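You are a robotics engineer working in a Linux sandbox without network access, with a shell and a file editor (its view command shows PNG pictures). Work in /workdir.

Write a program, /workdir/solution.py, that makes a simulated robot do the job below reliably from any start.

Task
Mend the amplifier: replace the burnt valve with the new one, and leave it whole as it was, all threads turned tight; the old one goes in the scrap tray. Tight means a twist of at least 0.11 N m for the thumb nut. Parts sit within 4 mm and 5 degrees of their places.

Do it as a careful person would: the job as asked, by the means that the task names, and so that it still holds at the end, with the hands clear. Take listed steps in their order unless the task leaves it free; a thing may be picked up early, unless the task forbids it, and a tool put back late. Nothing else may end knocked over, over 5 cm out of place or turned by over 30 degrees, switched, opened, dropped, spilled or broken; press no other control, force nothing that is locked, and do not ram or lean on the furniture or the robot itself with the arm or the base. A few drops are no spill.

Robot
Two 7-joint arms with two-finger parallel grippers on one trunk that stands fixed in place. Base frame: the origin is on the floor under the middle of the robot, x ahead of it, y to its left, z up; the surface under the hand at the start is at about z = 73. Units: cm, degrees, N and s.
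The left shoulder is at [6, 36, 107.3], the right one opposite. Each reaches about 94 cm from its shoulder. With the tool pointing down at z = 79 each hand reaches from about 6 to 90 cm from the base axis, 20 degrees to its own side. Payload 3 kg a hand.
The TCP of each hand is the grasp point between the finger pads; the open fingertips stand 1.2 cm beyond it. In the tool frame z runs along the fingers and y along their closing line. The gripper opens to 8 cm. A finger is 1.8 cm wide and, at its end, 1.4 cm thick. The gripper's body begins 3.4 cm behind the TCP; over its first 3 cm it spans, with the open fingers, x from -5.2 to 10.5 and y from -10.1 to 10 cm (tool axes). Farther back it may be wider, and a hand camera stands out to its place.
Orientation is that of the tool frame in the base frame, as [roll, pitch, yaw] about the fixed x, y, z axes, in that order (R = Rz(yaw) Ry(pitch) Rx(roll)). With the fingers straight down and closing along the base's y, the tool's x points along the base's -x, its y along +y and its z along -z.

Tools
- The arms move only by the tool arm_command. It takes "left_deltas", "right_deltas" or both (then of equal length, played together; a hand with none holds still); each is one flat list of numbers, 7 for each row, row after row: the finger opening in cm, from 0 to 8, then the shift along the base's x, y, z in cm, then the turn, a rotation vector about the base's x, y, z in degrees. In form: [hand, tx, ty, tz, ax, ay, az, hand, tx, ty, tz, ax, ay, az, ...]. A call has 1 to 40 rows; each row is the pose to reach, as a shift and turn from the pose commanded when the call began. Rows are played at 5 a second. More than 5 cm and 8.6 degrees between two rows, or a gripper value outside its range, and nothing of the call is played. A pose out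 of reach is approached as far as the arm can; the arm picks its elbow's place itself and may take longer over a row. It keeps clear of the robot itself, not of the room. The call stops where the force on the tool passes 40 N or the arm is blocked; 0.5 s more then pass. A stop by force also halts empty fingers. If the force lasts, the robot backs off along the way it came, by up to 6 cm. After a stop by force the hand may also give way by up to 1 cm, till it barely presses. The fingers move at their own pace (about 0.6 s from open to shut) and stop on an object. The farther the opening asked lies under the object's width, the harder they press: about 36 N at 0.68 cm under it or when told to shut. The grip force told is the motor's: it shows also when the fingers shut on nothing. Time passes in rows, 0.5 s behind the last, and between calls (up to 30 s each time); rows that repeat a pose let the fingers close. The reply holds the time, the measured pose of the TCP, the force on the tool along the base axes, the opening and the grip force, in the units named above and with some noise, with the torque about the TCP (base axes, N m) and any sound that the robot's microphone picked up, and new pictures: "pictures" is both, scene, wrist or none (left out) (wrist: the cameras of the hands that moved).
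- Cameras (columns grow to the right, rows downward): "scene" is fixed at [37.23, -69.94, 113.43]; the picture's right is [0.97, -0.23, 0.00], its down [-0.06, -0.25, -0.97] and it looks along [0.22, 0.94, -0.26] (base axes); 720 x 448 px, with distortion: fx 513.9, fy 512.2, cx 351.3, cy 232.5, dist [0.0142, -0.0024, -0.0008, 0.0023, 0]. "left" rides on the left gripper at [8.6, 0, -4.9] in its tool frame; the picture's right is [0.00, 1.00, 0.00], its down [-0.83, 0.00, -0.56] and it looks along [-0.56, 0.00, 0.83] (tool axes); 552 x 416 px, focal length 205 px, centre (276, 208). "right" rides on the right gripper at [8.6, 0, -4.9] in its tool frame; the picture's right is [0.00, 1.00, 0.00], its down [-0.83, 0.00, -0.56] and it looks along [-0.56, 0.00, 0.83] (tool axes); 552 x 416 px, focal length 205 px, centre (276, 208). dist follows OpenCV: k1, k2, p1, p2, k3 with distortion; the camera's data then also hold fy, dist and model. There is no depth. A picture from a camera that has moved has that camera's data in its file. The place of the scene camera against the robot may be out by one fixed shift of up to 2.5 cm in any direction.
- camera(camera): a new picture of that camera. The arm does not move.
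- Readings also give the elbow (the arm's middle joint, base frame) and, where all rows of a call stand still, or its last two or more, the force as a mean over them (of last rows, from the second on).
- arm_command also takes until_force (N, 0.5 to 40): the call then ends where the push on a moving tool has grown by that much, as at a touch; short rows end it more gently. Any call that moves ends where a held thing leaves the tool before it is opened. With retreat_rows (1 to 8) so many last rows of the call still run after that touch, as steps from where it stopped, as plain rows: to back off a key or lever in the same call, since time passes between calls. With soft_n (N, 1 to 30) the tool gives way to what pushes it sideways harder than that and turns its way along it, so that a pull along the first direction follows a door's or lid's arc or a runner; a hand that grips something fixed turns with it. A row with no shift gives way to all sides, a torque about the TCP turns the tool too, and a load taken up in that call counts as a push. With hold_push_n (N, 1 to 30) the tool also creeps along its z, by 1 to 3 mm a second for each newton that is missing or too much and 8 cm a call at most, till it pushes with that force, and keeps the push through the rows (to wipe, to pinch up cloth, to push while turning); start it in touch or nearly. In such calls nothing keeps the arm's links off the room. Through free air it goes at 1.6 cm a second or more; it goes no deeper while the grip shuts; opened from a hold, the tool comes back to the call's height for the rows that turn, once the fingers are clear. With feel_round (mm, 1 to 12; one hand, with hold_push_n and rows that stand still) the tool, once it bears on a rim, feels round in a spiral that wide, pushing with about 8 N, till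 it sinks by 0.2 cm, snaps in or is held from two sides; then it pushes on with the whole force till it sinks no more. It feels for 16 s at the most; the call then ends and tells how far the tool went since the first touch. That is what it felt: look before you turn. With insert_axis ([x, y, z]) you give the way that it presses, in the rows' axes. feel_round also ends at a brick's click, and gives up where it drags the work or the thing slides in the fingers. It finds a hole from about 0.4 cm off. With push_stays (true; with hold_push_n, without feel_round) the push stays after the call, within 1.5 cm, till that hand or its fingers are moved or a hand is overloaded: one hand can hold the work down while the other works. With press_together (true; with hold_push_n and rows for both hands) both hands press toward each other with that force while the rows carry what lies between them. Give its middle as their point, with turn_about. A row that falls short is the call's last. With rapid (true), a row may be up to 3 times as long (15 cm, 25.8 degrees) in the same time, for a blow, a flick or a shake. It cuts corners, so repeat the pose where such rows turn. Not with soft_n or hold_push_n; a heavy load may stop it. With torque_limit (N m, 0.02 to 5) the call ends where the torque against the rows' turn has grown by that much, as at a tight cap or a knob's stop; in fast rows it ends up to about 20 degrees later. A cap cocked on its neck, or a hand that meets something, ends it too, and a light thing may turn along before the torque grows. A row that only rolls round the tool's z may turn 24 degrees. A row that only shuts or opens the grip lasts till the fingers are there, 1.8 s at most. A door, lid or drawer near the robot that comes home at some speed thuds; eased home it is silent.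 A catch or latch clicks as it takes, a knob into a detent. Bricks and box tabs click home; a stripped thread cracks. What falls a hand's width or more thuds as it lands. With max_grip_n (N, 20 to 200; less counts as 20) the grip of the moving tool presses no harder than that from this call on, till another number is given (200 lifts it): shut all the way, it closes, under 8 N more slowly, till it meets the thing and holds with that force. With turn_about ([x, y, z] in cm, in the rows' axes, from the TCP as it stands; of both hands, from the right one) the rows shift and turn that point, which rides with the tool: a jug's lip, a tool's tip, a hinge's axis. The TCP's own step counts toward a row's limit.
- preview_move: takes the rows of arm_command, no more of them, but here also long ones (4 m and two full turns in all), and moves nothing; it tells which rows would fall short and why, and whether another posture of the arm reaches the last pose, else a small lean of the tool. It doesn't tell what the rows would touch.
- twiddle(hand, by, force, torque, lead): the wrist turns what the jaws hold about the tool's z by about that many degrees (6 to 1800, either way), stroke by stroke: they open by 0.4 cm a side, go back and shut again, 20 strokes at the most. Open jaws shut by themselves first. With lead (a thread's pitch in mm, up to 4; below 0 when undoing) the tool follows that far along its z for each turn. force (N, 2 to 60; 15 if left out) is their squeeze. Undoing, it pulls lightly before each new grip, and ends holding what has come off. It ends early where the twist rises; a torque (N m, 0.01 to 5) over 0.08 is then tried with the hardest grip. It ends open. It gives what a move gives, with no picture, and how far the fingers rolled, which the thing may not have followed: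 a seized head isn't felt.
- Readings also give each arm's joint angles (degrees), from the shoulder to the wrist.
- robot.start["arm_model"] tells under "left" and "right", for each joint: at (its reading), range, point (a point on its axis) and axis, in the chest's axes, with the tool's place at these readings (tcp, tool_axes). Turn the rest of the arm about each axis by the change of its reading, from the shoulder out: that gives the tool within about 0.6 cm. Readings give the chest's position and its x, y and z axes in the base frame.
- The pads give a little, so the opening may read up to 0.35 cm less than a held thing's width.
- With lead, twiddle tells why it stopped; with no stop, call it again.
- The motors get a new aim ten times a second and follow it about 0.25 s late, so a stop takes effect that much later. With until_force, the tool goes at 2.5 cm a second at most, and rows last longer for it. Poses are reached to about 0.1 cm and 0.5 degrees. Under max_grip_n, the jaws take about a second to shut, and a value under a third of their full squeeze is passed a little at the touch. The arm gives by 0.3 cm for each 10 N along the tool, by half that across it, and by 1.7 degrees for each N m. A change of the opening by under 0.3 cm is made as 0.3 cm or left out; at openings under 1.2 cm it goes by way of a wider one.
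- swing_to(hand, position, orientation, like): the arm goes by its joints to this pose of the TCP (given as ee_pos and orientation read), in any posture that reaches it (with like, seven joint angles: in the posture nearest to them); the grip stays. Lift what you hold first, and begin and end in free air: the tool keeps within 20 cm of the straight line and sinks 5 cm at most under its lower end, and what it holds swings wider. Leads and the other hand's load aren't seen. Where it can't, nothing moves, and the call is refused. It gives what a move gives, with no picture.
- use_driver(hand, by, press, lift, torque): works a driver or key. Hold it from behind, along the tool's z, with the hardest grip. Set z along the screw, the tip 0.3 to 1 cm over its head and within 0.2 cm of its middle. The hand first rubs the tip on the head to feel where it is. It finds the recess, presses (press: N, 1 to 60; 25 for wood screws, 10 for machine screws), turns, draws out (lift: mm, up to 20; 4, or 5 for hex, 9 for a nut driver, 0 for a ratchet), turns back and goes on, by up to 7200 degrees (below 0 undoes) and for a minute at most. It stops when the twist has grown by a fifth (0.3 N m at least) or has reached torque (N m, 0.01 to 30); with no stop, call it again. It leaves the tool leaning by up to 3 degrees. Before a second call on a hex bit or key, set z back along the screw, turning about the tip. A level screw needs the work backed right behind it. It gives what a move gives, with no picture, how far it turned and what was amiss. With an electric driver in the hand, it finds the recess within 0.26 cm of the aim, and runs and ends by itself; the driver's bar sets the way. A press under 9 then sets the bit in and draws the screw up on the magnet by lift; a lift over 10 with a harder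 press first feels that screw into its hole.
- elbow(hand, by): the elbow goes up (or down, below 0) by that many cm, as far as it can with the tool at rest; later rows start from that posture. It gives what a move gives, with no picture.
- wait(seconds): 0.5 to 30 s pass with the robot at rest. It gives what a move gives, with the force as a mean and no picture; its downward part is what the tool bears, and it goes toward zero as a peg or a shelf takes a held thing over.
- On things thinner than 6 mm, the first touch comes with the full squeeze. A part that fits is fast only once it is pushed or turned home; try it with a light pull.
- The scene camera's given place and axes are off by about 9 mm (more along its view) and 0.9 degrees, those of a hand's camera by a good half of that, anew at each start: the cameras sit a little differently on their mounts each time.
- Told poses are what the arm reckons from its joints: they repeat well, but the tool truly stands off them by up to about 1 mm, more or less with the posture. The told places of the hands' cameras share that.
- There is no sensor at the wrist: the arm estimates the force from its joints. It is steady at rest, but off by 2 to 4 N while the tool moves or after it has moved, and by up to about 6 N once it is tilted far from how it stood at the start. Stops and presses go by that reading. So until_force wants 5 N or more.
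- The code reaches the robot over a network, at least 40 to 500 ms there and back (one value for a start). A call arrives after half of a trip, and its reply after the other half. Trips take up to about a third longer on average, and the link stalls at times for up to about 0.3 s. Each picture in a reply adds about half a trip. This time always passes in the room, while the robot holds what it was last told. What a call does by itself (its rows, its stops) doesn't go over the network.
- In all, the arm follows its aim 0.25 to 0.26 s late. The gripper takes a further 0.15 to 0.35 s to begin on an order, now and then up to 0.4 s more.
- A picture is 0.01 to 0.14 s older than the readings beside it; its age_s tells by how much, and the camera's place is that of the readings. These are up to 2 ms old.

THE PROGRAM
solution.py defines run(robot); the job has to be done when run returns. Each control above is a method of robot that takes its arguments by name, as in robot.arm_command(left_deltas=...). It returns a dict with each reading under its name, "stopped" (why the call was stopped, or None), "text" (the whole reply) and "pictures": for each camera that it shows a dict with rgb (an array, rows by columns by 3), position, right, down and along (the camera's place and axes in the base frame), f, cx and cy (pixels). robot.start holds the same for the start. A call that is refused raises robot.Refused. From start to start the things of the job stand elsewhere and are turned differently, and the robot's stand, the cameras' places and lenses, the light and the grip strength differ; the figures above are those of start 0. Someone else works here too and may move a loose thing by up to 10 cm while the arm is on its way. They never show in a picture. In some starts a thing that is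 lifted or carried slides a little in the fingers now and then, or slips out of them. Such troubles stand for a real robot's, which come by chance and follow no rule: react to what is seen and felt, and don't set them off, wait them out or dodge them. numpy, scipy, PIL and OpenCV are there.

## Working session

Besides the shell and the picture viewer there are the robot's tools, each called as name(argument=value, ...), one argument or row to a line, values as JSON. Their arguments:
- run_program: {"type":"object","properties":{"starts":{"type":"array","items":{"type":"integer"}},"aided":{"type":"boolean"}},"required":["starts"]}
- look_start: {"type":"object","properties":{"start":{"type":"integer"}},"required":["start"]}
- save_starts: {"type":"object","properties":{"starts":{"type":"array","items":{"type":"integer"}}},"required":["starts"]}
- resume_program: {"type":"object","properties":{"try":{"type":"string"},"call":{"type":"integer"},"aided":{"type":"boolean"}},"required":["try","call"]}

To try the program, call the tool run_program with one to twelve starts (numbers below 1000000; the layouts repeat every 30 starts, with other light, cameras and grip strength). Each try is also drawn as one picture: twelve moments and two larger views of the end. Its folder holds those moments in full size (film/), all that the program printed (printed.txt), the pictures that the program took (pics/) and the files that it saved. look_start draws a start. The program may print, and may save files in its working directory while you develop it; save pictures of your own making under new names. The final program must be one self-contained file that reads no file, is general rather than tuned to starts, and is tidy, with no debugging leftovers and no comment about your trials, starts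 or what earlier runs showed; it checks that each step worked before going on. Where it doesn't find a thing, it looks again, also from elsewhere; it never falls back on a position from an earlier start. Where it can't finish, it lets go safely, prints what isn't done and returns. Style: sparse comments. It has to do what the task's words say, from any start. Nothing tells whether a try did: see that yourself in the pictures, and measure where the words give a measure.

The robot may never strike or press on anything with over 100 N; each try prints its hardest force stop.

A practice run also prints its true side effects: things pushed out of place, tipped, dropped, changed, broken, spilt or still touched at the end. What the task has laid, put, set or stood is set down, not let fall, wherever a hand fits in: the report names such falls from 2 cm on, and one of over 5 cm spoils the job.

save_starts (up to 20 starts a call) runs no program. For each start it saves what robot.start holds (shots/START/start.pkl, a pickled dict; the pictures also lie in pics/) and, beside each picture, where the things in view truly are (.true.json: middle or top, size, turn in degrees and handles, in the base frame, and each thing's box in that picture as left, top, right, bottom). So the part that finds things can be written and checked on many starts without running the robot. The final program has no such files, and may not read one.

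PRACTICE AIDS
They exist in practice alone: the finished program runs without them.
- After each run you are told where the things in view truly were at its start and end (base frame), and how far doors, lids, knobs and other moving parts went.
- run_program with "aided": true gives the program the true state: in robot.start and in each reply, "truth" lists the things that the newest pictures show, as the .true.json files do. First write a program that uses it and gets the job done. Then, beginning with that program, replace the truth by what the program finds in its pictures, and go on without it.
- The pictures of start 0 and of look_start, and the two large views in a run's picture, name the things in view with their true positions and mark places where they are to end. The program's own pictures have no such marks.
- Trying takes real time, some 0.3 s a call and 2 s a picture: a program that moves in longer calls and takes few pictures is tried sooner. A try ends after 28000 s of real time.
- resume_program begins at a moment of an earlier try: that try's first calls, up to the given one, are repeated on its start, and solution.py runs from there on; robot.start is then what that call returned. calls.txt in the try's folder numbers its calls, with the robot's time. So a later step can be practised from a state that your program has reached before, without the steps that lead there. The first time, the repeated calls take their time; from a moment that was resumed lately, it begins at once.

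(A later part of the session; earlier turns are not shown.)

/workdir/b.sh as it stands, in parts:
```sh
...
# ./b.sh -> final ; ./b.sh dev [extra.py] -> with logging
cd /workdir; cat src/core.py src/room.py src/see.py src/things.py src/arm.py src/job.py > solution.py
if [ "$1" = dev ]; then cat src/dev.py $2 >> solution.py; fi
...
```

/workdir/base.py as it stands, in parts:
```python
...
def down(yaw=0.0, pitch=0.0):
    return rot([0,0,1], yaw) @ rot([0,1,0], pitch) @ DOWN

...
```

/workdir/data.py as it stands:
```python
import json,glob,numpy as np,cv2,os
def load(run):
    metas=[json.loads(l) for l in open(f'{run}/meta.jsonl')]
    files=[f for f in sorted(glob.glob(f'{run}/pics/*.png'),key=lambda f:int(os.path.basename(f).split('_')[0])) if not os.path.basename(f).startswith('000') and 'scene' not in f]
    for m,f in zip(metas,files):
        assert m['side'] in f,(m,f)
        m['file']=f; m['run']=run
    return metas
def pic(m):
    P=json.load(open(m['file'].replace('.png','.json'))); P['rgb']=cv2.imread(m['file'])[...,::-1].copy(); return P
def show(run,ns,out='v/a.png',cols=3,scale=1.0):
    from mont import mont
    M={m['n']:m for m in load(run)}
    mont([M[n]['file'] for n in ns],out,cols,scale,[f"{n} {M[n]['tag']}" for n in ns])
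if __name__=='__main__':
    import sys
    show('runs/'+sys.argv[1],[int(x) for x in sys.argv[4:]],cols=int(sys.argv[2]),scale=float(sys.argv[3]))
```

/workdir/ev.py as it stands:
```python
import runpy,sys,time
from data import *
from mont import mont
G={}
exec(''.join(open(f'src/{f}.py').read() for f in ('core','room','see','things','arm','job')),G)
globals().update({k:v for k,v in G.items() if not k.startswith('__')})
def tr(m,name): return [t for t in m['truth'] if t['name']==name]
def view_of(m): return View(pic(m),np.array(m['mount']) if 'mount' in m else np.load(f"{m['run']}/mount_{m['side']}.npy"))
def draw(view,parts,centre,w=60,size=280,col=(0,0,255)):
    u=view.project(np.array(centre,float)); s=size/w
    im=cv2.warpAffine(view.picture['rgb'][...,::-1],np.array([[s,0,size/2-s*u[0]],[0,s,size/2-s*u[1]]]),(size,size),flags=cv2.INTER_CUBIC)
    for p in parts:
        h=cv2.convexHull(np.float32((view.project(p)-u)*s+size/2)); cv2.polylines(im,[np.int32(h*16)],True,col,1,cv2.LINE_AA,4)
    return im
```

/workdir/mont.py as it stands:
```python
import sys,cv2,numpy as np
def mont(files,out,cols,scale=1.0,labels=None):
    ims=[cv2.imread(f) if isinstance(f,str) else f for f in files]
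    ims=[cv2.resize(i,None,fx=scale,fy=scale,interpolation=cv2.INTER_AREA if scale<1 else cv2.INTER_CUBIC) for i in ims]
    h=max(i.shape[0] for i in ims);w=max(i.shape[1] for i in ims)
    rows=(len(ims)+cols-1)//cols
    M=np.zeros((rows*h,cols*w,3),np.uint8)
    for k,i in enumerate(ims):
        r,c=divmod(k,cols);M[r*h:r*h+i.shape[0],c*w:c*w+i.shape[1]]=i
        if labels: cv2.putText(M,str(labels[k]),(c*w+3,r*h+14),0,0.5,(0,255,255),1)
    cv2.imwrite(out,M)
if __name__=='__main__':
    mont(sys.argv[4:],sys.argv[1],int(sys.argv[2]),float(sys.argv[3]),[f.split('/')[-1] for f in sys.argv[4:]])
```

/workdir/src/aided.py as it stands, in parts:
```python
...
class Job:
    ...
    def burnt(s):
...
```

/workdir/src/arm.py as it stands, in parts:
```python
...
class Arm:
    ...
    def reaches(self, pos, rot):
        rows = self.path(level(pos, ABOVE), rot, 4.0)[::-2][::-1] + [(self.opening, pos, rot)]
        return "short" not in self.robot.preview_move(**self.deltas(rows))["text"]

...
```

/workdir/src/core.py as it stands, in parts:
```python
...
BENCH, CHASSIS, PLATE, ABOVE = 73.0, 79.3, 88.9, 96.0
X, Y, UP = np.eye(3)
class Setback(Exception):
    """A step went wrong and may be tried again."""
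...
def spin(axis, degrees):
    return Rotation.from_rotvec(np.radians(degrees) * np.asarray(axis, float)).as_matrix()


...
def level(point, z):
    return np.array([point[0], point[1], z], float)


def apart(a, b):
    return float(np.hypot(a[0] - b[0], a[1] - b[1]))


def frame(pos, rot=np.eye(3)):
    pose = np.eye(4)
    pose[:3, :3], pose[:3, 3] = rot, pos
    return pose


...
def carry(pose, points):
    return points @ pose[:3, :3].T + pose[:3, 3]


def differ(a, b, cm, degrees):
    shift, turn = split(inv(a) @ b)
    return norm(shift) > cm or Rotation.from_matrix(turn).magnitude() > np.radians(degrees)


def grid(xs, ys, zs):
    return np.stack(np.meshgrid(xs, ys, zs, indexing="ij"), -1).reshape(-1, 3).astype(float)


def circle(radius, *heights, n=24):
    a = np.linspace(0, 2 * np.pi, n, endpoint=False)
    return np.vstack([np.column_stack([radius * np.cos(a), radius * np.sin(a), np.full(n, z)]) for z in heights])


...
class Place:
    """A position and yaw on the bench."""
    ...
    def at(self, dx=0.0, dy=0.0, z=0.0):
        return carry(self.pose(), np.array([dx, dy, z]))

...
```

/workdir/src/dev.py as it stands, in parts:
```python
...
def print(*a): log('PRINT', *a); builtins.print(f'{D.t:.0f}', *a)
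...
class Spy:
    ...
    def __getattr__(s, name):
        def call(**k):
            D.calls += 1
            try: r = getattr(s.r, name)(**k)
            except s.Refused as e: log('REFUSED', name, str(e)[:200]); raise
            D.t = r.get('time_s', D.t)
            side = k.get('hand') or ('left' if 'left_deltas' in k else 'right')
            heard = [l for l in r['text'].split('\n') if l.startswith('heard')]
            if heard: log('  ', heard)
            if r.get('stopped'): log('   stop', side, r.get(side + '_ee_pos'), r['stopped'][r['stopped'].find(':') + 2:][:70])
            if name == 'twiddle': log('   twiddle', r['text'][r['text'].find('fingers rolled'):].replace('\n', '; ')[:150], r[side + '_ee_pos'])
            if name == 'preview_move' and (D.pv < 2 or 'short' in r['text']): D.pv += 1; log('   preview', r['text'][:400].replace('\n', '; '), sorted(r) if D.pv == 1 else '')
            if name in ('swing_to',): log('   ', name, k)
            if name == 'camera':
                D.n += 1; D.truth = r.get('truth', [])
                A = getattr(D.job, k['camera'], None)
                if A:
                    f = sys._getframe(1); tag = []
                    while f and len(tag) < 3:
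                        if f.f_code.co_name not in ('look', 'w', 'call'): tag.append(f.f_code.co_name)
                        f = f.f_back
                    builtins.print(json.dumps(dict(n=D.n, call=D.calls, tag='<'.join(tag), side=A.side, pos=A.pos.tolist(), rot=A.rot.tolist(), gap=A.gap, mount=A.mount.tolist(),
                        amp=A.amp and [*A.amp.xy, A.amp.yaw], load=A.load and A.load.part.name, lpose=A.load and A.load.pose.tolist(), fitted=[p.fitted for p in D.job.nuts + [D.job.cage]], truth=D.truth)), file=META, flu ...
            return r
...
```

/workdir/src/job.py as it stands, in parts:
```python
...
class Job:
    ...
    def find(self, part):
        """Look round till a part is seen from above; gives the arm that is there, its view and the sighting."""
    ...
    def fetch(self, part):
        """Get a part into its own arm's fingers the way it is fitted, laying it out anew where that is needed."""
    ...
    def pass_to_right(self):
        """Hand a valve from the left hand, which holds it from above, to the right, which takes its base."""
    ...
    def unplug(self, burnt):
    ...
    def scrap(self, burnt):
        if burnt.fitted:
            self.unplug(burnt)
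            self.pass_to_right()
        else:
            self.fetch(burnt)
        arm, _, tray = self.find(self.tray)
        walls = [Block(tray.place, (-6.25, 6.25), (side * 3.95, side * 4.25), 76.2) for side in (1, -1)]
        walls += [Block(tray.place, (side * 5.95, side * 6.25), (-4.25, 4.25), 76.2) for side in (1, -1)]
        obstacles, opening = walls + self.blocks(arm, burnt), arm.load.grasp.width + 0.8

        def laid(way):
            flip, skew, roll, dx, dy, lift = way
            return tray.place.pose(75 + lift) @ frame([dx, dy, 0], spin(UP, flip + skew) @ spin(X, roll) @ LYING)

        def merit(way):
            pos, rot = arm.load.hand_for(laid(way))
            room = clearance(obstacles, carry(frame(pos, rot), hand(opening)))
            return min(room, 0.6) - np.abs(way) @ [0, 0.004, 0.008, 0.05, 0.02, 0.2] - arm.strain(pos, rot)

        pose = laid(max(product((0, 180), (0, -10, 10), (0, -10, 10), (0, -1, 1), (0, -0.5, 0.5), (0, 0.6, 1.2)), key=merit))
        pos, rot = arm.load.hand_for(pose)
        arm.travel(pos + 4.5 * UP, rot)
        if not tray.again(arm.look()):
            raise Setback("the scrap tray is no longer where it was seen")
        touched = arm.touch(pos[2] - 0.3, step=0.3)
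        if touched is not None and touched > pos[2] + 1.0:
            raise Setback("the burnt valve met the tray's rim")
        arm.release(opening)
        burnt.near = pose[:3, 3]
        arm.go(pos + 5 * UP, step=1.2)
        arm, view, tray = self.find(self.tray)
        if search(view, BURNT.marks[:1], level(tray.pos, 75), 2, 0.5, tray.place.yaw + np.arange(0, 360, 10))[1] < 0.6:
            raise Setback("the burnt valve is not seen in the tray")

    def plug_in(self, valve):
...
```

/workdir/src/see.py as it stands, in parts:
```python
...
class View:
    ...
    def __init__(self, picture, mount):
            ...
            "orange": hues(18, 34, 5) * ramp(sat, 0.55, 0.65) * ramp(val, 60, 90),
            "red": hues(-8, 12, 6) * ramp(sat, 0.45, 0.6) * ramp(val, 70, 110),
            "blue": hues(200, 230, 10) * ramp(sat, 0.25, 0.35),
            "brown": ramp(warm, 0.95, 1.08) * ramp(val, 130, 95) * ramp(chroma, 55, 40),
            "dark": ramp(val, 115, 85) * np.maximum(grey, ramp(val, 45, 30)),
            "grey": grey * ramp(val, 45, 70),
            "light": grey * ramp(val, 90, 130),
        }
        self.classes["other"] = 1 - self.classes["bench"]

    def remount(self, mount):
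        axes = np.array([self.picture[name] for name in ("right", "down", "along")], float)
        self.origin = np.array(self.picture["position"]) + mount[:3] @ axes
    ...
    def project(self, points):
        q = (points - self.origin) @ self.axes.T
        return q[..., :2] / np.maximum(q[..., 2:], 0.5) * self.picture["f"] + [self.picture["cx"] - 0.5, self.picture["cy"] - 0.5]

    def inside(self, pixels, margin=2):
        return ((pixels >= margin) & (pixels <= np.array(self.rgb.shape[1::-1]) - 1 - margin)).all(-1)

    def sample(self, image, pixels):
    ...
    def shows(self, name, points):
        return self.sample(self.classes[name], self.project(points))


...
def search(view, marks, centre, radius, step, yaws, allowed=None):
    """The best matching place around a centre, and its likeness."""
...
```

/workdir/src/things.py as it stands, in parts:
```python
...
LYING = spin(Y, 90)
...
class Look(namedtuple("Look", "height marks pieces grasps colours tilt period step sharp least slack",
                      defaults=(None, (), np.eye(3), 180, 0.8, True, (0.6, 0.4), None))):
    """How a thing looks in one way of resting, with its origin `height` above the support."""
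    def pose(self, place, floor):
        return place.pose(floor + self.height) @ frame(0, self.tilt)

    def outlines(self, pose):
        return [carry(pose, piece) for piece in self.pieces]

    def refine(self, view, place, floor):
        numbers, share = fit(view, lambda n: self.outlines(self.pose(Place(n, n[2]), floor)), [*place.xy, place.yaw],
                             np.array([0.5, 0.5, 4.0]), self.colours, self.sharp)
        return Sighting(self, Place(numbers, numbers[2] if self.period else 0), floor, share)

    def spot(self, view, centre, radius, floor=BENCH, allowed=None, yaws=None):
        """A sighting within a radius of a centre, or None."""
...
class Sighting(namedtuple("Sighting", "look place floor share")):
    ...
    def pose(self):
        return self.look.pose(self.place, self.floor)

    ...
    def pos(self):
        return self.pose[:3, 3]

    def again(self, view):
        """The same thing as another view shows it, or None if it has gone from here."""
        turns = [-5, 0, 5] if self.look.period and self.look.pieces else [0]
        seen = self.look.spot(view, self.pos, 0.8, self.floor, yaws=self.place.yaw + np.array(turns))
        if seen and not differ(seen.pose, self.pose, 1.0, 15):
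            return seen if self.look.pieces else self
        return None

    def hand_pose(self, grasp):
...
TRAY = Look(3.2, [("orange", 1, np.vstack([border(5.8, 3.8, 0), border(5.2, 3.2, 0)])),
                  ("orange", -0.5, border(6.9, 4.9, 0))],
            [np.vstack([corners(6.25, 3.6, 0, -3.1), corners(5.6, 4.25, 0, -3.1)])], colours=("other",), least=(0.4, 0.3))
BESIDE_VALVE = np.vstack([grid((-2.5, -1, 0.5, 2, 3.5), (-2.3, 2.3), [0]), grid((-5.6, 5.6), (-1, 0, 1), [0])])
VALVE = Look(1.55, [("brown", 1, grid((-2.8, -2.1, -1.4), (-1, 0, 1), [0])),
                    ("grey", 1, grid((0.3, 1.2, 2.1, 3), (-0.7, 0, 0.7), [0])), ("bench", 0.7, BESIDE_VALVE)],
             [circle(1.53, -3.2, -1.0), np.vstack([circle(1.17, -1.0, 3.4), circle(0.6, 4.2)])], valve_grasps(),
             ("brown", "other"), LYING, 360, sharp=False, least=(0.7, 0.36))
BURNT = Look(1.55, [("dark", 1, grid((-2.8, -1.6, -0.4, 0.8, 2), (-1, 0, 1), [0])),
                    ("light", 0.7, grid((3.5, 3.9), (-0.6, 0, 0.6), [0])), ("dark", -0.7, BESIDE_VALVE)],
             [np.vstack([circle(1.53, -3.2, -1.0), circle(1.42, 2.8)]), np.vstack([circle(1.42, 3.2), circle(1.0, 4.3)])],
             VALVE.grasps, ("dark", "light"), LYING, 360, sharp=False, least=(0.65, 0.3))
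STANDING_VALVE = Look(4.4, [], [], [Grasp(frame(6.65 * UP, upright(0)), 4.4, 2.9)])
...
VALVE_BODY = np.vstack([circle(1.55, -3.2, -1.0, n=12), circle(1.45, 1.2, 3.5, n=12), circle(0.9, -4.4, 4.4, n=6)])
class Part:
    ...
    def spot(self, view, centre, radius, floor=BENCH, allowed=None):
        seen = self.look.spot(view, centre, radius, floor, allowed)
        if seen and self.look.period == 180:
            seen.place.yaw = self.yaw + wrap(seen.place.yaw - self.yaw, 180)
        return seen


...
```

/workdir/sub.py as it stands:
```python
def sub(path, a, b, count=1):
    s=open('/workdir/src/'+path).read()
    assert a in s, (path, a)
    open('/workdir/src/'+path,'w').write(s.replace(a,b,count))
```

View /workdir/v/a.png

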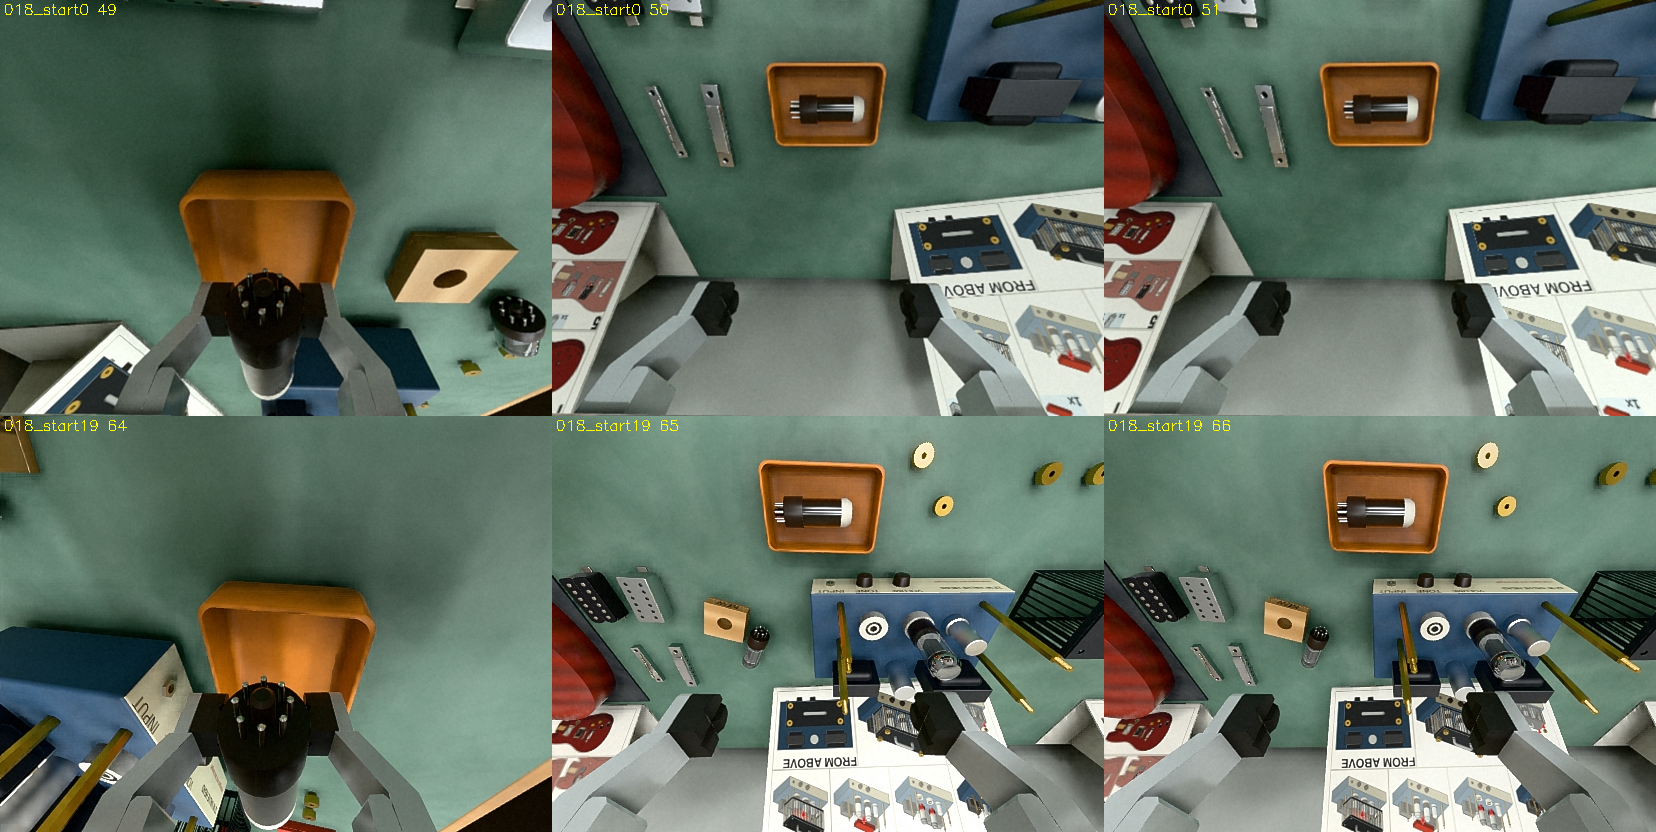

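```bash
cd /workdir && cat > t18.py <<'E'
from ev import *
ims=[]
for run,ns in (('018_start1',[49,51,52,54]),('018_start19',[67,69])):
    M={m['n']:m for m in load('runs/'+run)}
    for n in ns:
        m=M[n]; v=view_of(m); im=v.picture['rgb'][...,::-1].copy()
        t=tr(m,'burnt valve')
        if t and n!=49:
            c=np.array(t[0]['centre']); 
            p,a=search(v,BURNT.marks,level(c,74.55),0.8,0.8,np.arange(0,360,10.))
            s=BURNT.refine(v,p,BENCH)
            print(run,n,c,p.xy.round(2),p.yaw,round(a,2),s.place.xy.round(2),round(s.place.yaw,1),round(s.share,2),[round(float(v.shows(nm,p.at(z=74.55)+pts@spin(UP,p.yaw).T).mean()),2) for nm,w,pts in BURNT.marks])
            for piece in BURNT.outlines(s.pose):
                cv2.polylines(im,[np.int32(cv2.convexHull(np.float32(v.project(piece))))],True,(0,0,255),1)
            for nm,w,pts in BURNT.marks:
                for u in v.project(p.at(z=74.55)+pts@spin(UP,p.yaw).T): cv2.circle(im,tuple(np.int32(u)),1,(0,255,255) if w>0 else (255,0,255),-1)
        ims.append(im)
cv2.imwrite('v/a.png',np.vstack([np.hstack(ims[:3]),np.hstack(ims[3:])]))
E
python3 t18.py
```

```text
018_start1 51 [46.5  5.6 74.5] [46.95  5.6 ] 351.6 0.86 [46.7   5.43] 361.0 0.71 [0.76, 1.0, 0.0]
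018_start1 52 [46.5  5.6 74.5] [48.26  4.64] 14.0 0.5 [47.36  3.55] 35.0 0.15 [0.17, 0.97, 0.0]
018_start1 54 [46.5  5.6 74.5] [48.13  4.64] 14.0 0.51 [47.34  3.56] 34.4 0.15 [0.21, 0.95, 0.02]
018_start19 67 [ 46.1 -12.9  74.9] [ 46.9  -12.42] 260.0 0.46 [ 46.87 -12.47] 267.9 0.25 [0.43, 0.51, 0.0]
018_start19 69 [ 46.1 -12.9  74.9] [ 46.04 -12.42] 272.8 0.52 [ 45.74 -13.07] 283.4 0.22 [0.43, 0.66, 0.0]
```

View /workdir/v/a.png

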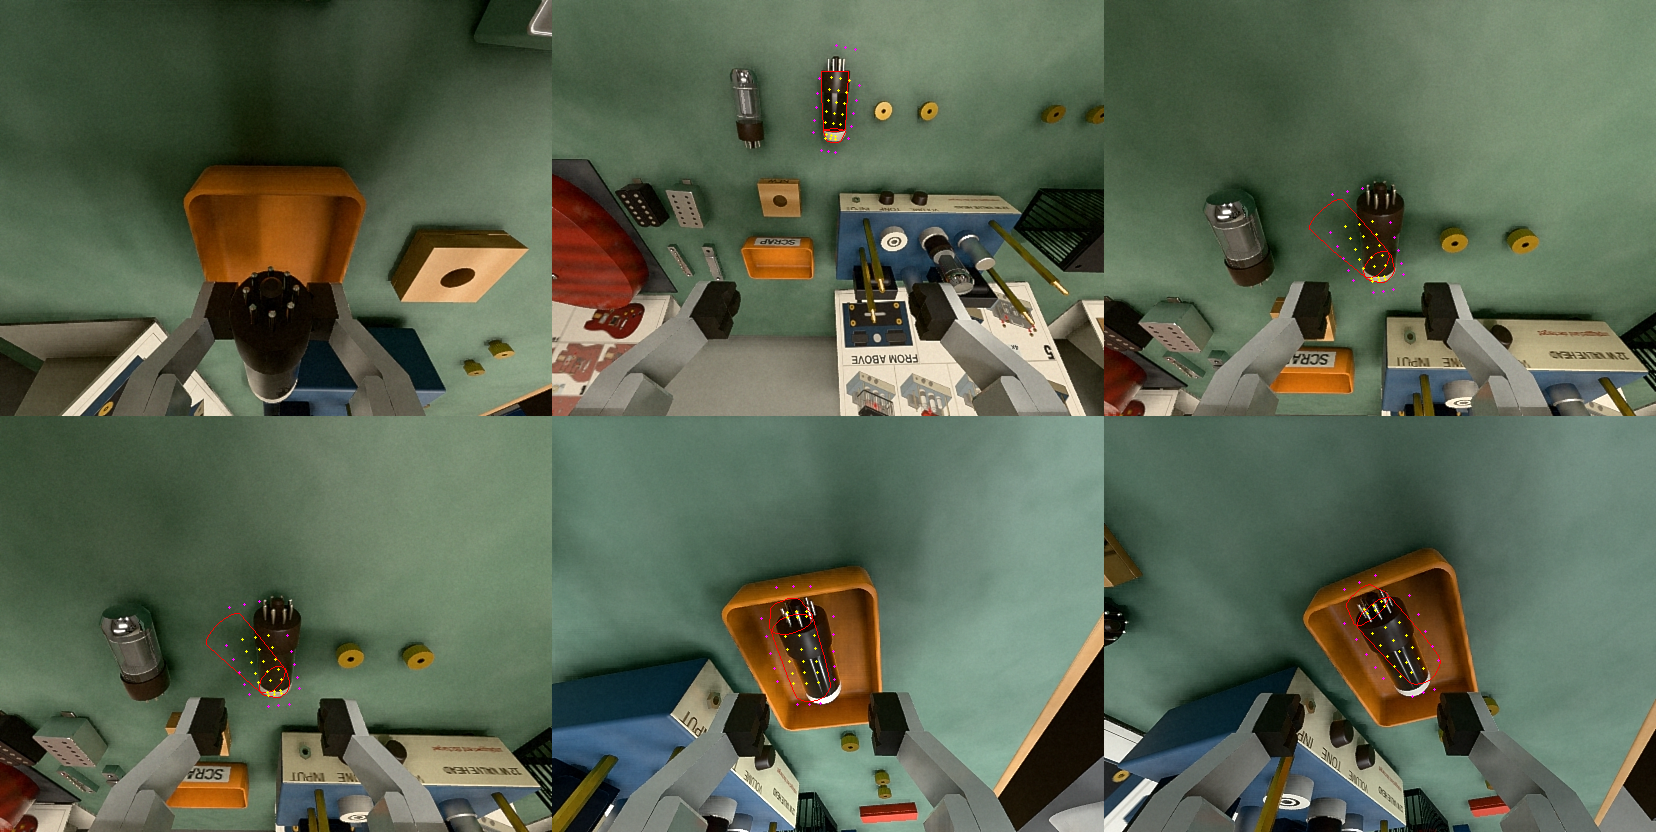

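```bash
cd /workdir && cat > t18.py <<'E'
from ev import *
import glob
for run in sorted(glob.glob('runs/018_*')):
    for m in load(run):
        if m['tag'].startswith('scrap') and m['load']:
            v=view_of(m); t=tr(m,'scrap tray') or tr(m,'scrap')
            c=np.array(t[0].get('centre',t[0].get('top'))); yaw=t[0]['yaw']
            p,a=search(v,TRAY.marks,level(c,76.2),1.5,0.5,yaw+np.arange(-10,11,5.))
            s=TRAY.refine(v,p,BENCH)
            print(run,m['n'],'tray',(p.xy-c[:2]).round(2),round(p.yaw-yaw,1),round(a,2),(s.place.xy-c[:2]).round(2),round(s.share,2))
marks=[("black",1,BURNT.marks[0][2]),BURNT.marks[1],("black",-0.7,BESIDE_VALVE)]
B=BURNT._replace(marks=marks,colours=("black","light"))
for run in sorted(glob.glob('runs/018_*')):
    for m in load(run):
        t=tr(m,'burnt valve')
        if t and t[0]['centre'][2]<76 and not m['load']:
            v=view_of(m); v.classes['black']=np.maximum(v.classes['dark'],v.classes['brown'])
            c=np.array(t[0]['centre'])
            p,a=search(v,B.marks,level(c,74.55),0.8,0.8,np.arange(0,360,10.))
            s=B.refine(v,p,BENCH)
            s2=B.spot(v,c,24)
            print(run,m['n'],m['tag'][:12],round(m['pos'][2]),(p.xy-c[:2]).round(2),p.yaw,round(a,2),(s.place.xy-c[:2]).round(2),round(s.place.yaw,1),round(s.share,2),[round(float(v.shows(nm,p.at(z=74.55)+pts@spin(UP,p.yaw).T).mean()),2) for nm,w,pts in B.marks], s2 and ((s2.place.xy-c[:2]).round(1),round(s2.share,2)))
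E
python3 t18.py
```

```text
runs/018_start0 49 tray [-0.12 -1.3 ] 1.2 0.6 [ 0.02 -0.85] 0.23
runs/018_start1 49 tray [-0.2 -1.3] 1.2 0.61 [-0.12 -1.12] 0.26
runs/018_start10 49 tray [-0.54 -1.  ] 8.4 0.53 [0.03 0.13] 0.54
runs/018_start19 64 tray [ 0.08 -0.92] -6.6 0.56 [-0.05  0.09] 0.45
runs/018_start0 50 find<scrap<a 97 [0.26 0.06] 88.4 0.88 [ 0.14 -0.04] 92.3 0.6 [0.79, 1.0, 0.0] (array([ 0.1, -0. ]), 0.6)
runs/018_start0 51 find<pick<fe 97 [ 0.26 -0.19] 90.0 0.89 [ 0.18 -0.04] 92.0 0.61 [0.81, 1.0, 0.0] (array([ 0.2, -0. ]), 0.61)
runs/018_start0 52 find<pick<fe 97 [ 0.32 -0.06] 88.0 0.93 [ 0.13 -0.01] 91.2 0.65 [0.87, 1.0, 0.0] (array([ 0.1, -0. ]), 0.65)
runs/018_start0 53 find<pick<fe 97 [0.64 0.99] 92.4 0.96 [0.19 0.37] 90.2 0.61 [0.93, 1.0, 0.0] (array([19. , 20.5]), 0.3)
runs/018_start0 54 pick<fetch<s 82 [ 0.1  -2.02] 96.0 0.62 [-1.06 -3.63] 94.1 0.15 [0.49, 1.0, 0.18] None
runs/018_start0 55 find<pick<fe 97 [0.32 1.12] 82.0 0.9 [0.14 0.38] 89.7 0.54 [0.84, 1.0, 0.01] (array([0.1, 0.4]), 0.54)
runs/018_start0 56 pick<fetch<s 82 [-0.13 -0.26] 169.2 0.78 [-0.32  0.53] 181.7 0.2 [0.76, 0.96, 0.16] (array([-12.4,  -9. ]), 0.35)
runs/018_start0 57 find<pick<fe 97 [0.51 0.99] 97.2 0.93 [0.13 0.36] 90.9 0.53 [0.88, 0.99, 0.0] (array([25.3, -1.3]), 0.42)
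runs/018_start0 58 pick<fetch<s 82 [-0.19 -1.38] 164.8 0.67 [-0.23 -0.74] 171.4 0.23 [0.66, 0.88, 0.2] None
runs/018_start0 59 find<pick<fe 97 [0.19 1.25] 84.4 0.93 [0.19 0.36] 90.8 0.61 [0.89, 0.99, 0.0] (array([-11.9, -21.2]), 0.41)
runs/018_start0 60 pick<fetch<s 82 [-0.13 -0.26] 168.4 0.76 [-0.28  0.78] 182.3 0.23 [0.71, 0.97, 0.15] (array([-12.3,  -9.1]), 0.36)
runs/018_start0 61 find<pick<fe 97 [0.51 0.99] 97.2 0.92 [0.17 0.4 ] 90.6 0.55 [0.86, 1.0, 0.0] (array([24.6, -1.1]), 0.41)
runs/018_start0 62 pick<fetch<s 82 [0.9  2.14] 141.2 0.58 [0.55 1.83] 149.2 0.17 [0.79, 0.59, 0.31] (array([-6.5, -6. ]), 0.33)
runs/018_start1 51 find<pick<fe 97 [0.45 0.  ] 352.4 0.97 [ 0.18 -0.15] 360.9 0.87 [0.95, 1.0, 0.0] (array([ 0.2, -0.2]), 0.87)
runs/018_start1 52 pick<fetch<s 82 [ 1.57 -0.19] 0.3999999999999999 0.95 [ 0.19 -0.18] 0.2 0.56 [0.98, 0.99, 0.07] (array([ 0.2, -0.2]), 0.56)
runs/018_start1 53 find<pick<fe 97 [0.32 0.  ] -6.4 0.98 [ 0.17 -0.16] 0.4 0.81 [0.97, 1.0, 0.0] (array([ 0.2, -0.2]), 0.81)
runs/018_start1 54 pick<fetch<s 82 [ 1.57 -0.19] 0.3999999999999999 0.96 [ 0.17 -0.17] 0.1 0.53 [0.99, 1.0, 0.08] (array([ 0.2, -0.2]), 0.54)
runs/018_start1 55 find<pick<fe 97 [0.06 0.  ] 352.4 0.97 [ 0.16 -0.15] 360.3 0.86 [0.95, 1.0, 0.0] (array([ 0.2, -0.2]), 0.86)
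runs/018_start1 56 pick<fetch<s 82 [ 1.63 -0.32] 3.6 0.97 [ 0.17 -0.18] 0.3 0.55 [0.99, 1.0, 0.04] (array([ 0.2, -0.2]), 0.55)
runs/018_start1 57 find<pick<fe 97 [0.45 0.  ] -8.0 0.98 [ 0.17 -0.15] 0.6 0.89 [0.96, 1.0, 0.0] (array([ 0.2, -0.2]), 0.89)
runs/018_start1 58 pick<fetch<s 82 [ 1.57 -0.19] 0.3999999999999999 0.96 [ 0.15 -0.18] 0.3 0.54 [0.99, 0.98, 0.07] (array([ 0.1, -0.2]), 0.54)
runs/018_start1 59 find<pick<fe 97 [0.45 0.  ] 354.0 0.96 [ 0.18 -0.13] 360.4 0.85 [0.93, 1.0, 0.0] (array([ 0.2, -0.1]), 0.85)
runs/018_start1 60 pick<fetch<s 82 [ 1.57 -0.32] 3.6 0.96 [ 0.17 -0.18] 0.3 0.57 [0.96, 0.99, 0.02] (array([ 0.2, -0.2]), 0.57)
runs/018_start10 50 find<scrap<a 97 [ 0.45 -0.13] 91.2 0.78 [0.52 0.05] 96.8 0.57 [0.63, 1.0, 0.0] (array([ 9.9, 20.3]), 0.35)
runs/018_start10 51 find<pick<fe 97 [ 0.45 -0.13] 91.2 0.78 [0.53 0.06] 97.0 0.56 [0.63, 1.0, 0.0] (array([10.6, 23.7]), 0.35)
runs/018_start10 52 find<pick<fe 97 [0.45 1.12] 93.2 0.91 [0.12 0.37] 90.0 0.52 [0.84, 1.0, 0.0] (array([11. , 23.6]), 0.32)
runs/018_start10 53 pick<fetch<s 82 [0.   2.02] 185.2 0.7 [-0.15  2.07] 184.8 0.2 [0.65, 0.99, 0.21] None
runs/018_start10 54 find<pick<fe 97 [0.51 1.25] 92.8 0.88 [0.15 0.42] 90.9 0.51 [0.81, 0.97, 0.0] (array([23.7, -0.5]), 0.49)
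runs/018_start10 55 pick<fetch<s 82 [0.   2.02] 185.6 0.75 [-0.22  1.77] 184.5 0.19 [0.71, 0.99, 0.18] None
runs/018_start10 56 find<pick<fe 97 [0.45 1.12] 93.6 0.89 [0.11 0.39] 91.1 0.52 [0.82, 1.0, 0.0] (array([23.7, -0.8]), 0.47)
runs/018_start10 57 pick<fetch<s 82 [0.   2.02] 183.6 0.69 [-0.19  2.1 ] 181.4 0.19 [0.72, 0.93, 0.29] None
runs/018_start10 58 find<pick<fe 97 [0.48 1.25] 92.8 0.89 [0.1  0.35] 91.4 0.51 [0.81, 0.99, 0.0] (array([23.6, -0.8]), 0.45)
runs/018_start10 59 pick<fetch<s 82 [ 0.   -0.67] 100.0 0.21 [0.71 0.51] 93.8 0.64 [0.36, 0.0, 0.0] (array([  4.8, -18.8]), 0.37)
runs/018_start10 60 find<pick<fe 97 [0.45 1.12] 93.6 0.9 [0.03 0.32] 91.2 0.49 [0.83, 0.99, 0.0] (array([-11.8, -20.4]), 0.4)
runs/018_start10 61 pick<fetch<s 82 [-0.48 -0.8 ] 92.8 0.2 [-0.63 -0.37] 92.8 0.19 [0.33, 0.0, 0.0] (array([  4.7, -18.9]), 0.38)
runs/018_start19 65 find<scrap<a 97 [0.13 0.13] 93.2 0.88 [0.05 0.02] 90.1 0.59 [0.8, 1.0, 0.0] (array([0.1, 0. ]), 0.59)
runs/018_start19 66 find<pick<fe 97 [0.26 0.  ] 88.4 0.87 [0.04 0.04] 90.0 0.59 [0.79, 1.0, 0.0] (array([0., 0.]), 0.59)
runs/018_start19 67 pick<fetch<s 81 [0.13 0.48] 270.0 0.79 [-0.03 -0.26] 274.3 0.38 [0.97, 0.53, 0.0] (array([9. , 7.7]), 0.37)
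runs/018_start19 68 find<pick<fe 97 [0.13 0.  ] 93.2 0.87 [0.08 0.02] 90.2 0.62 [0.79, 1.0, 0.0] (array([0.1, 0. ]), 0.62)
runs/018_start19 69 pick<fetch<s 82 [0.13 0.48] 270.0 0.82 [-0.05 -0.17] 271.9 0.4 [0.96, 0.62, 0.0] (array([-3.6, 11.8]), 0.31)
runs/018_start19 70 find<pick<fe 97 [0.26 0.  ] 88.4 0.88 [0.07 0.05] 90.5 0.56 [0.79, 1.0, 0.0] (array([0.1, 0. ]), 0.56)
runs/018_start19 71 pick<fetch<s 82 [0.13 0.48] 270.0 0.78 [ 0.13 -0.24] 265.0 0.34 [0.96, 0.51, 0.0] None
runs/018_start19 72 find<pick<fe 97 [0.26 0.  ] 88.4 0.87 [0.08 0.04] 90.3 0.57 [0.79, 1.0, 0.0] (array([0.1, 0. ]), 0.57)
runs/018_start19 73 find<pick<fe 97 [-2.14 -2.14] -11.2 0.0 [-2.14 -2.14] -11.2 0.0 [0.0, 0.0, 0.0] (array([ 20. , -10.9]), 0.39)
runs/018_start19 74 find<pick<fe 97 [-2.14 -2.14] -11.2 0.0 [-2.14 -2.14] -11.2 0.0 [0.0, 0.0, 0.0] None
runs/018_start19 75 find<pick<fe 97 [ 0.06 -0.13] 93.2 0.89 [ 0.05 -0.02] 89.6 0.62 [0.82, 1.0, 0.0] (array([ 0.1, -0. ]), 0.62)
runs/018_start19 76 pick<fetch<s 82 [0.13 0.67] 270.0 0.8 [-0.   -0.16] 271.4 0.38 [0.95, 0.6, 0.0] None
runs/018_start19 77 find<pick<fe 97 [0.06 0.  ] 93.2 0.88 [0.07 0.03] 90.1 0.62 [0.8, 1.0, 0.0] (array([0.1, 0. ]), 0.62)
runs/018_start19 78 pick<fetch<s 82 [0.13 0.61] 270.0 0.77 [ 0.06 -0.18] 270.4 0.39 [0.98, 0.49, 0.0] None
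```

```bash
cd /workdir && cat sub.py && cat > e.py <<'E'
from sub import sub
sub('see.py', '''        self.classes["other"] = 1 - self.classes["bench"]
''', '''        self.classes["other"] = 1 - self.classes["bench"]
        self.classes["black"] = np.maximum(self.classes["dark"], self.classes["brown"])
        self.limits = np.array(rgb.shape[1::-1]) - 1
''')
sub('see.py', '''        return ((pixels >= margin) & (pixels <= np.array(self.rgb.shape[1::-1]) - 1 - margin)).all(-1)
''', '''        return ((pixels >= margin) & (pixels <= self.limits - margin)).all(-1)

    def cut_off(self, points):
        """Disregard the picture from these points down."""
        self.limits[1] = self.project(points)[:, 1].min()
        return self
''')
sub('things.py', '''        seen = self.look.spot(view, self.pos, 0.8, self.floor, yaws=self.place.yaw + np.array(turns))
        if seen and not differ(seen.pose, self.pose, 1.0, 15):
            return seen if self.look.pieces else self
        return None
''', '''        marks = [(name, weight, points[view.inside(view.project(carry(self.place.pose(self.pos[2]), points)))])
                 for name, weight, points in self.look.marks]
        look = self.look._replace(marks=[mark for mark in marks if len(mark[2])] or self.look.marks)
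        seen = look.spot(view, self.pos, 0.8, self.floor, yaws=self.place.yaw + np.array(turns))
        if seen and not differ(seen.pose, self.pose, 1.0, 15):
            return seen._replace(look=self.look) if look.pieces else self
        return None
''')
sub('things.py', '''BURNT = Look(1.55, [("dark", 1, grid((-2.8, -1.6, -0.4, 0.8, 2), (-1, 0, 1), [0])),
                    ("light", 0.7, grid((3.5, 3.9), (-0.6, 0, 0.6), [0])), ("dark", -0.7, BESIDE_VALVE)],
             [np.vstack([circle(1.53, -3.2, -1.0), circle(1.42, 2.8)]), np.vstack([circle(1.42, 3.2), circle(1.0, 4.3)])],
             VALVE.grasps, ("dark", "light"), LYING, 360, sharp=False, least=(0.65, 0.3))''',
'''BURNT = Look(1.55, [("black", 1, grid((-2.8, -1.6, -0.4, 0.8, 2), (-1, 0, 1), [0])),
                    ("light", 0.7, grid((3.5, 3.9), (-0.6, 0, 0.6), [0])), ("bench", 1, BESIDE_VALVE)],
             [np.vstack([circle(1.53, -3.2, -1.0), circle(1.42, 2.8)]),
              np.vstack([circle(1.42, 3.2), circle(1.0, 4.3)])],
             VALVE.grasps, ("black", "light"), LYING, 360, sharp=False, least=(0.76, 0.4))''')
sub('job.py', '''        if burnt.fitted:
            self.unplug(burnt)
            self.pass_to_right()
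        else:
            self.fetch(burnt)
        arm, _, tray''', '''        if burnt.fitted:
            self.unplug(burnt)
            self.pass_to_right()
        elif self.scrapped():
            return
        else:
            self.fetch(burnt)
        arm, _, tray''')
sub('job.py', '''        if not tray.again(arm.look()):''', '''        if not tray.again(arm.look().cut_off(carry(arm.pose @ arm.load.pose, burnt.body))):''')
sub('job.py', '''        arm, view, tray = self.find(self.tray)
        if search(view, BURNT.marks[:1], level(tray.pos, 75), 2, 0.5, tray.place.yaw + np.arange(0, 360, 10))[1] < 0.6:
            raise Setback("the burnt valve is not seen in the tray")
''', '''        if not self.scrapped():
            raise Setback("the burnt valve is not seen in the tray")

    def scrapped(self):
        _, view, tray = self.find(self.tray)
        yaws = tray.place.yaw + np.add.outer((0, 180), np.arange(-40, 41, 10)).ravel()
        return search(view, BURNT.marks[:2], level(tray.pos, 75), 2, 0.5, yaws)[1] > 0.68
''')
sub('arm.py', '''"short" not in self.robot''', '''"every row is in reach" in self.robot''')
sub('dev.py', ''''short' in r['text']''', ''''every row' not in r['text']''')
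E
python3 e.py; cat > t18.py <<'E'
from ev import *
import glob
for run in sorted(glob.glob('runs/018_*')):
    for m in load(run):
        if m['tag'].startswith('scrap') and m['load']:
            v=view_of(m); t=tr(m,'scrap tray') or tr(m,'scrap')
            c=np.array(t[0].get('centre',t[0].get('top'))); yaw=t[0]['yaw']
            v.cut_off(carry(frame(m['pos'],m['rot'])@np.array(m['lpose']),VALVE_BODY))
            out=[]
            for d in ((0,0,0),(1.5,0,0),(0,1.5,0),(0,-1.5,0),(3,0,0),(0,3,0),(0,-3,0),(0,0,25)):
                s=Sighting(TRAY,Place(c[:2]+d[:2],yaw+d[2]),BENCH,1).again(v)
                out.append(s and ((s.place.xy-c[:2]).round(2).tolist(),round(s.share,2)))
            print(run,m['n'],v.limits,out)
for run in sorted(glob.glob('runs/018_*')):
    res=[]
    for m in load(run):
        t=tr(m,'scrap tray')
        if t and m['pos'][2]>95:
            v=view_of(m); c=np.array(t[0]['centre']); b=tr(m,'burnt valve')
            if not v.inside(v.project(c),30) or apart(c,m['pos'])>18: continue
            yaws = t[0]['yaw'] + np.add.outer((0, 180), np.arange(-40, 41, 10)).ravel()
            res.append((m['n'],bool(b and apart(b[0]['centre'],c)<3),round(search(v, BURNT.marks[:2], level(c, 75), 2, 0.5, yaws)[1],2)))
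    print(run,res)
    res=[]
    for m in load(run):
        if m['n']>46:
            v=view_of(m); s=BURNT.spot(v,m['pos'],24); b=tr(m,'burnt valve')
            if s: res.append((m['n'],b and (s.pos-b[0]['centre']).round(1).tolist(),round(s.share,2)))
    print(res)
E
python3 t18.py
```

```text
def sub(path, a, b, count=1):
    s=open('/workdir/src/'+path).read()
    assert a in s, (path, a)
    open('/workdir/src/'+path,'w').write(s.replace(a,b,count))
runs/018_start0 49 [551 263] [([0.17, -0.02], 0.54), None, None, None, None, None, None, None]
runs/018_start1 49 [551 259] [([-0.07, -0.7], 0.32), None, None, None, None, None, None, None]
runs/018_start10 49 [551 260] [([0.14, 0.06], 0.65), None, None, None, None, None, None, None]
runs/018_start19 64 [551 253] [([0.16, -0.03], 0.53), None, None, None, None, None, None, None]
runs/018_start0 [(14, False, 0.16), (48, False, 0.12), (50, True, 0.88), (51, True, 0.88), (52, True, 0.92)]
[(53, [-11.7, -20.3, -0.4], 0.47), (54, [-12.5, -20.1, -0.4], 0.47), (55, [-11.9, -21.1, -0.4], 0.41), (57, [-11.9, -20.3, -0.4], 0.43), (59, [-11.9, -21.2, -0.4], 0.43), (61, [-11.9, -20.3, -0.4], 0.42), (62, [-12.5, -20.1, -0.4], 0.45)]
runs/018_start1 [(14, False, 0.22), (48, True, 0.15)]
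[(51, [0.2, -0.2, 0.0], 0.87), (52, [0.2, -0.2, 0.0], 0.55), (53, [0.2, -0.2, 0.0], 0.81), (54, [0.2, -0.2, 0.0], 0.54), (55, [0.2, -0.1, 0.0], 0.86), (56, [0.2, -0.2, 0.0], 0.55), (57, [0.2, -0.2, 0.0], 0.89), (58, [0.2, -0.2, 0.0], 0.56), (59, [0.2, -0.1, 0.0], 0.85), (60, [0.2, -0.2, 0.0], 0.57)]
runs/018_start10 [(14, False, 0.15), (48, False, 0.12), (50, True, 0.79), (51, True, 0.79)]
[(52, [-11.5, -21.0, -0.4], 0.41), (54, [-11.6, -21.0, -0.4], 0.41), (56, [-11.7, -20.4, -0.4], 0.42), (59, [-12.5, -20.1, -0.4], 0.43), (61, [-12.4, -20.1, -0.4], 0.42)]
runs/018_start19 [(7, False, 0.08), (8, False, 0.07), (9, False, 0.14), (11, False, 0.13), (12, False, 0.59), (14, False, 0.47), (17, False, 0.06), (19, False, 0.09), (22, False, 0.07), (23, False, 0.04), (29, False, 0.07), (30, False, 0.04), (41, False, 0.04), (44, False, 0.12), (48, False, 0.12), (51, False, 0.64), (57, False, 0.14), (63, False, 0.04), (65, True, 0.88), (66, True, 0.86), (68, True, 0.87), (70, True, 0.88), (72, True, 0.87), (75, True, 0.9), (77, True, 0.88)]
[(63, [14.6, -12.4, -22.5], 0.43)]
```

```bash
cd /workdir && cat > t19.py <<'E'
from ev import *
import glob
ims=[]
for run in sorted(glob.glob('runs/018_*')):
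    for m in load(run):
        if m['tag'].startswith('scrap') and m['load']:
            v=view_of(m); t=tr(m,'scrap tray') or tr(m,'scrap')
            c=np.array(t[0].get('centre',t[0].get('top'))); yaw=t[0]['yaw']
            v.cut_off(carry(frame(m['pos'],m['rot'])@np.array(m['lpose']),VALVE_BODY))
            P=Place(c,yaw)
            marks=[(n,w,p[v.inside(v.project(carry(P.pose(76.2),p)))]) for n,w,p in TRAY.marks]
            p,a=search(v,marks,level(c,76.2),0.8,0.8,yaw+np.array([-5,0,5]))
            print(run,(p.xy-c[:2]).round(2),p.yaw-yaw,round(a,2))
            ims.append(np.vstack([cv2.resize(cv2.cvtColor(np.uint8(255*v.classes[k][120:300,150:400]),cv2.COLOR_GRAY2BGR),None,fx=1.5,fy=1.5) for k in ('orange','other')]+[cv2.resize(v.picture['rgb'][120:300,150:400,::-1],None,fx=1.5,fy=1.5)]))
cv2.imwrite('v/a.png',np.hstack(ims))
E
python3 t19.py
```

```text
runs/018_start0 [ 0.19 -1.18] -5.599999999999994 1.0
runs/018_start1 [ 0.26 -1.12] -5.599999999999994 1.0
runs/018_start10 [ 0.32 -0.8 ] -5.599999999999994 1.0
runs/018_start19 [ 0.19 -0.93] -7.0 1.0
```

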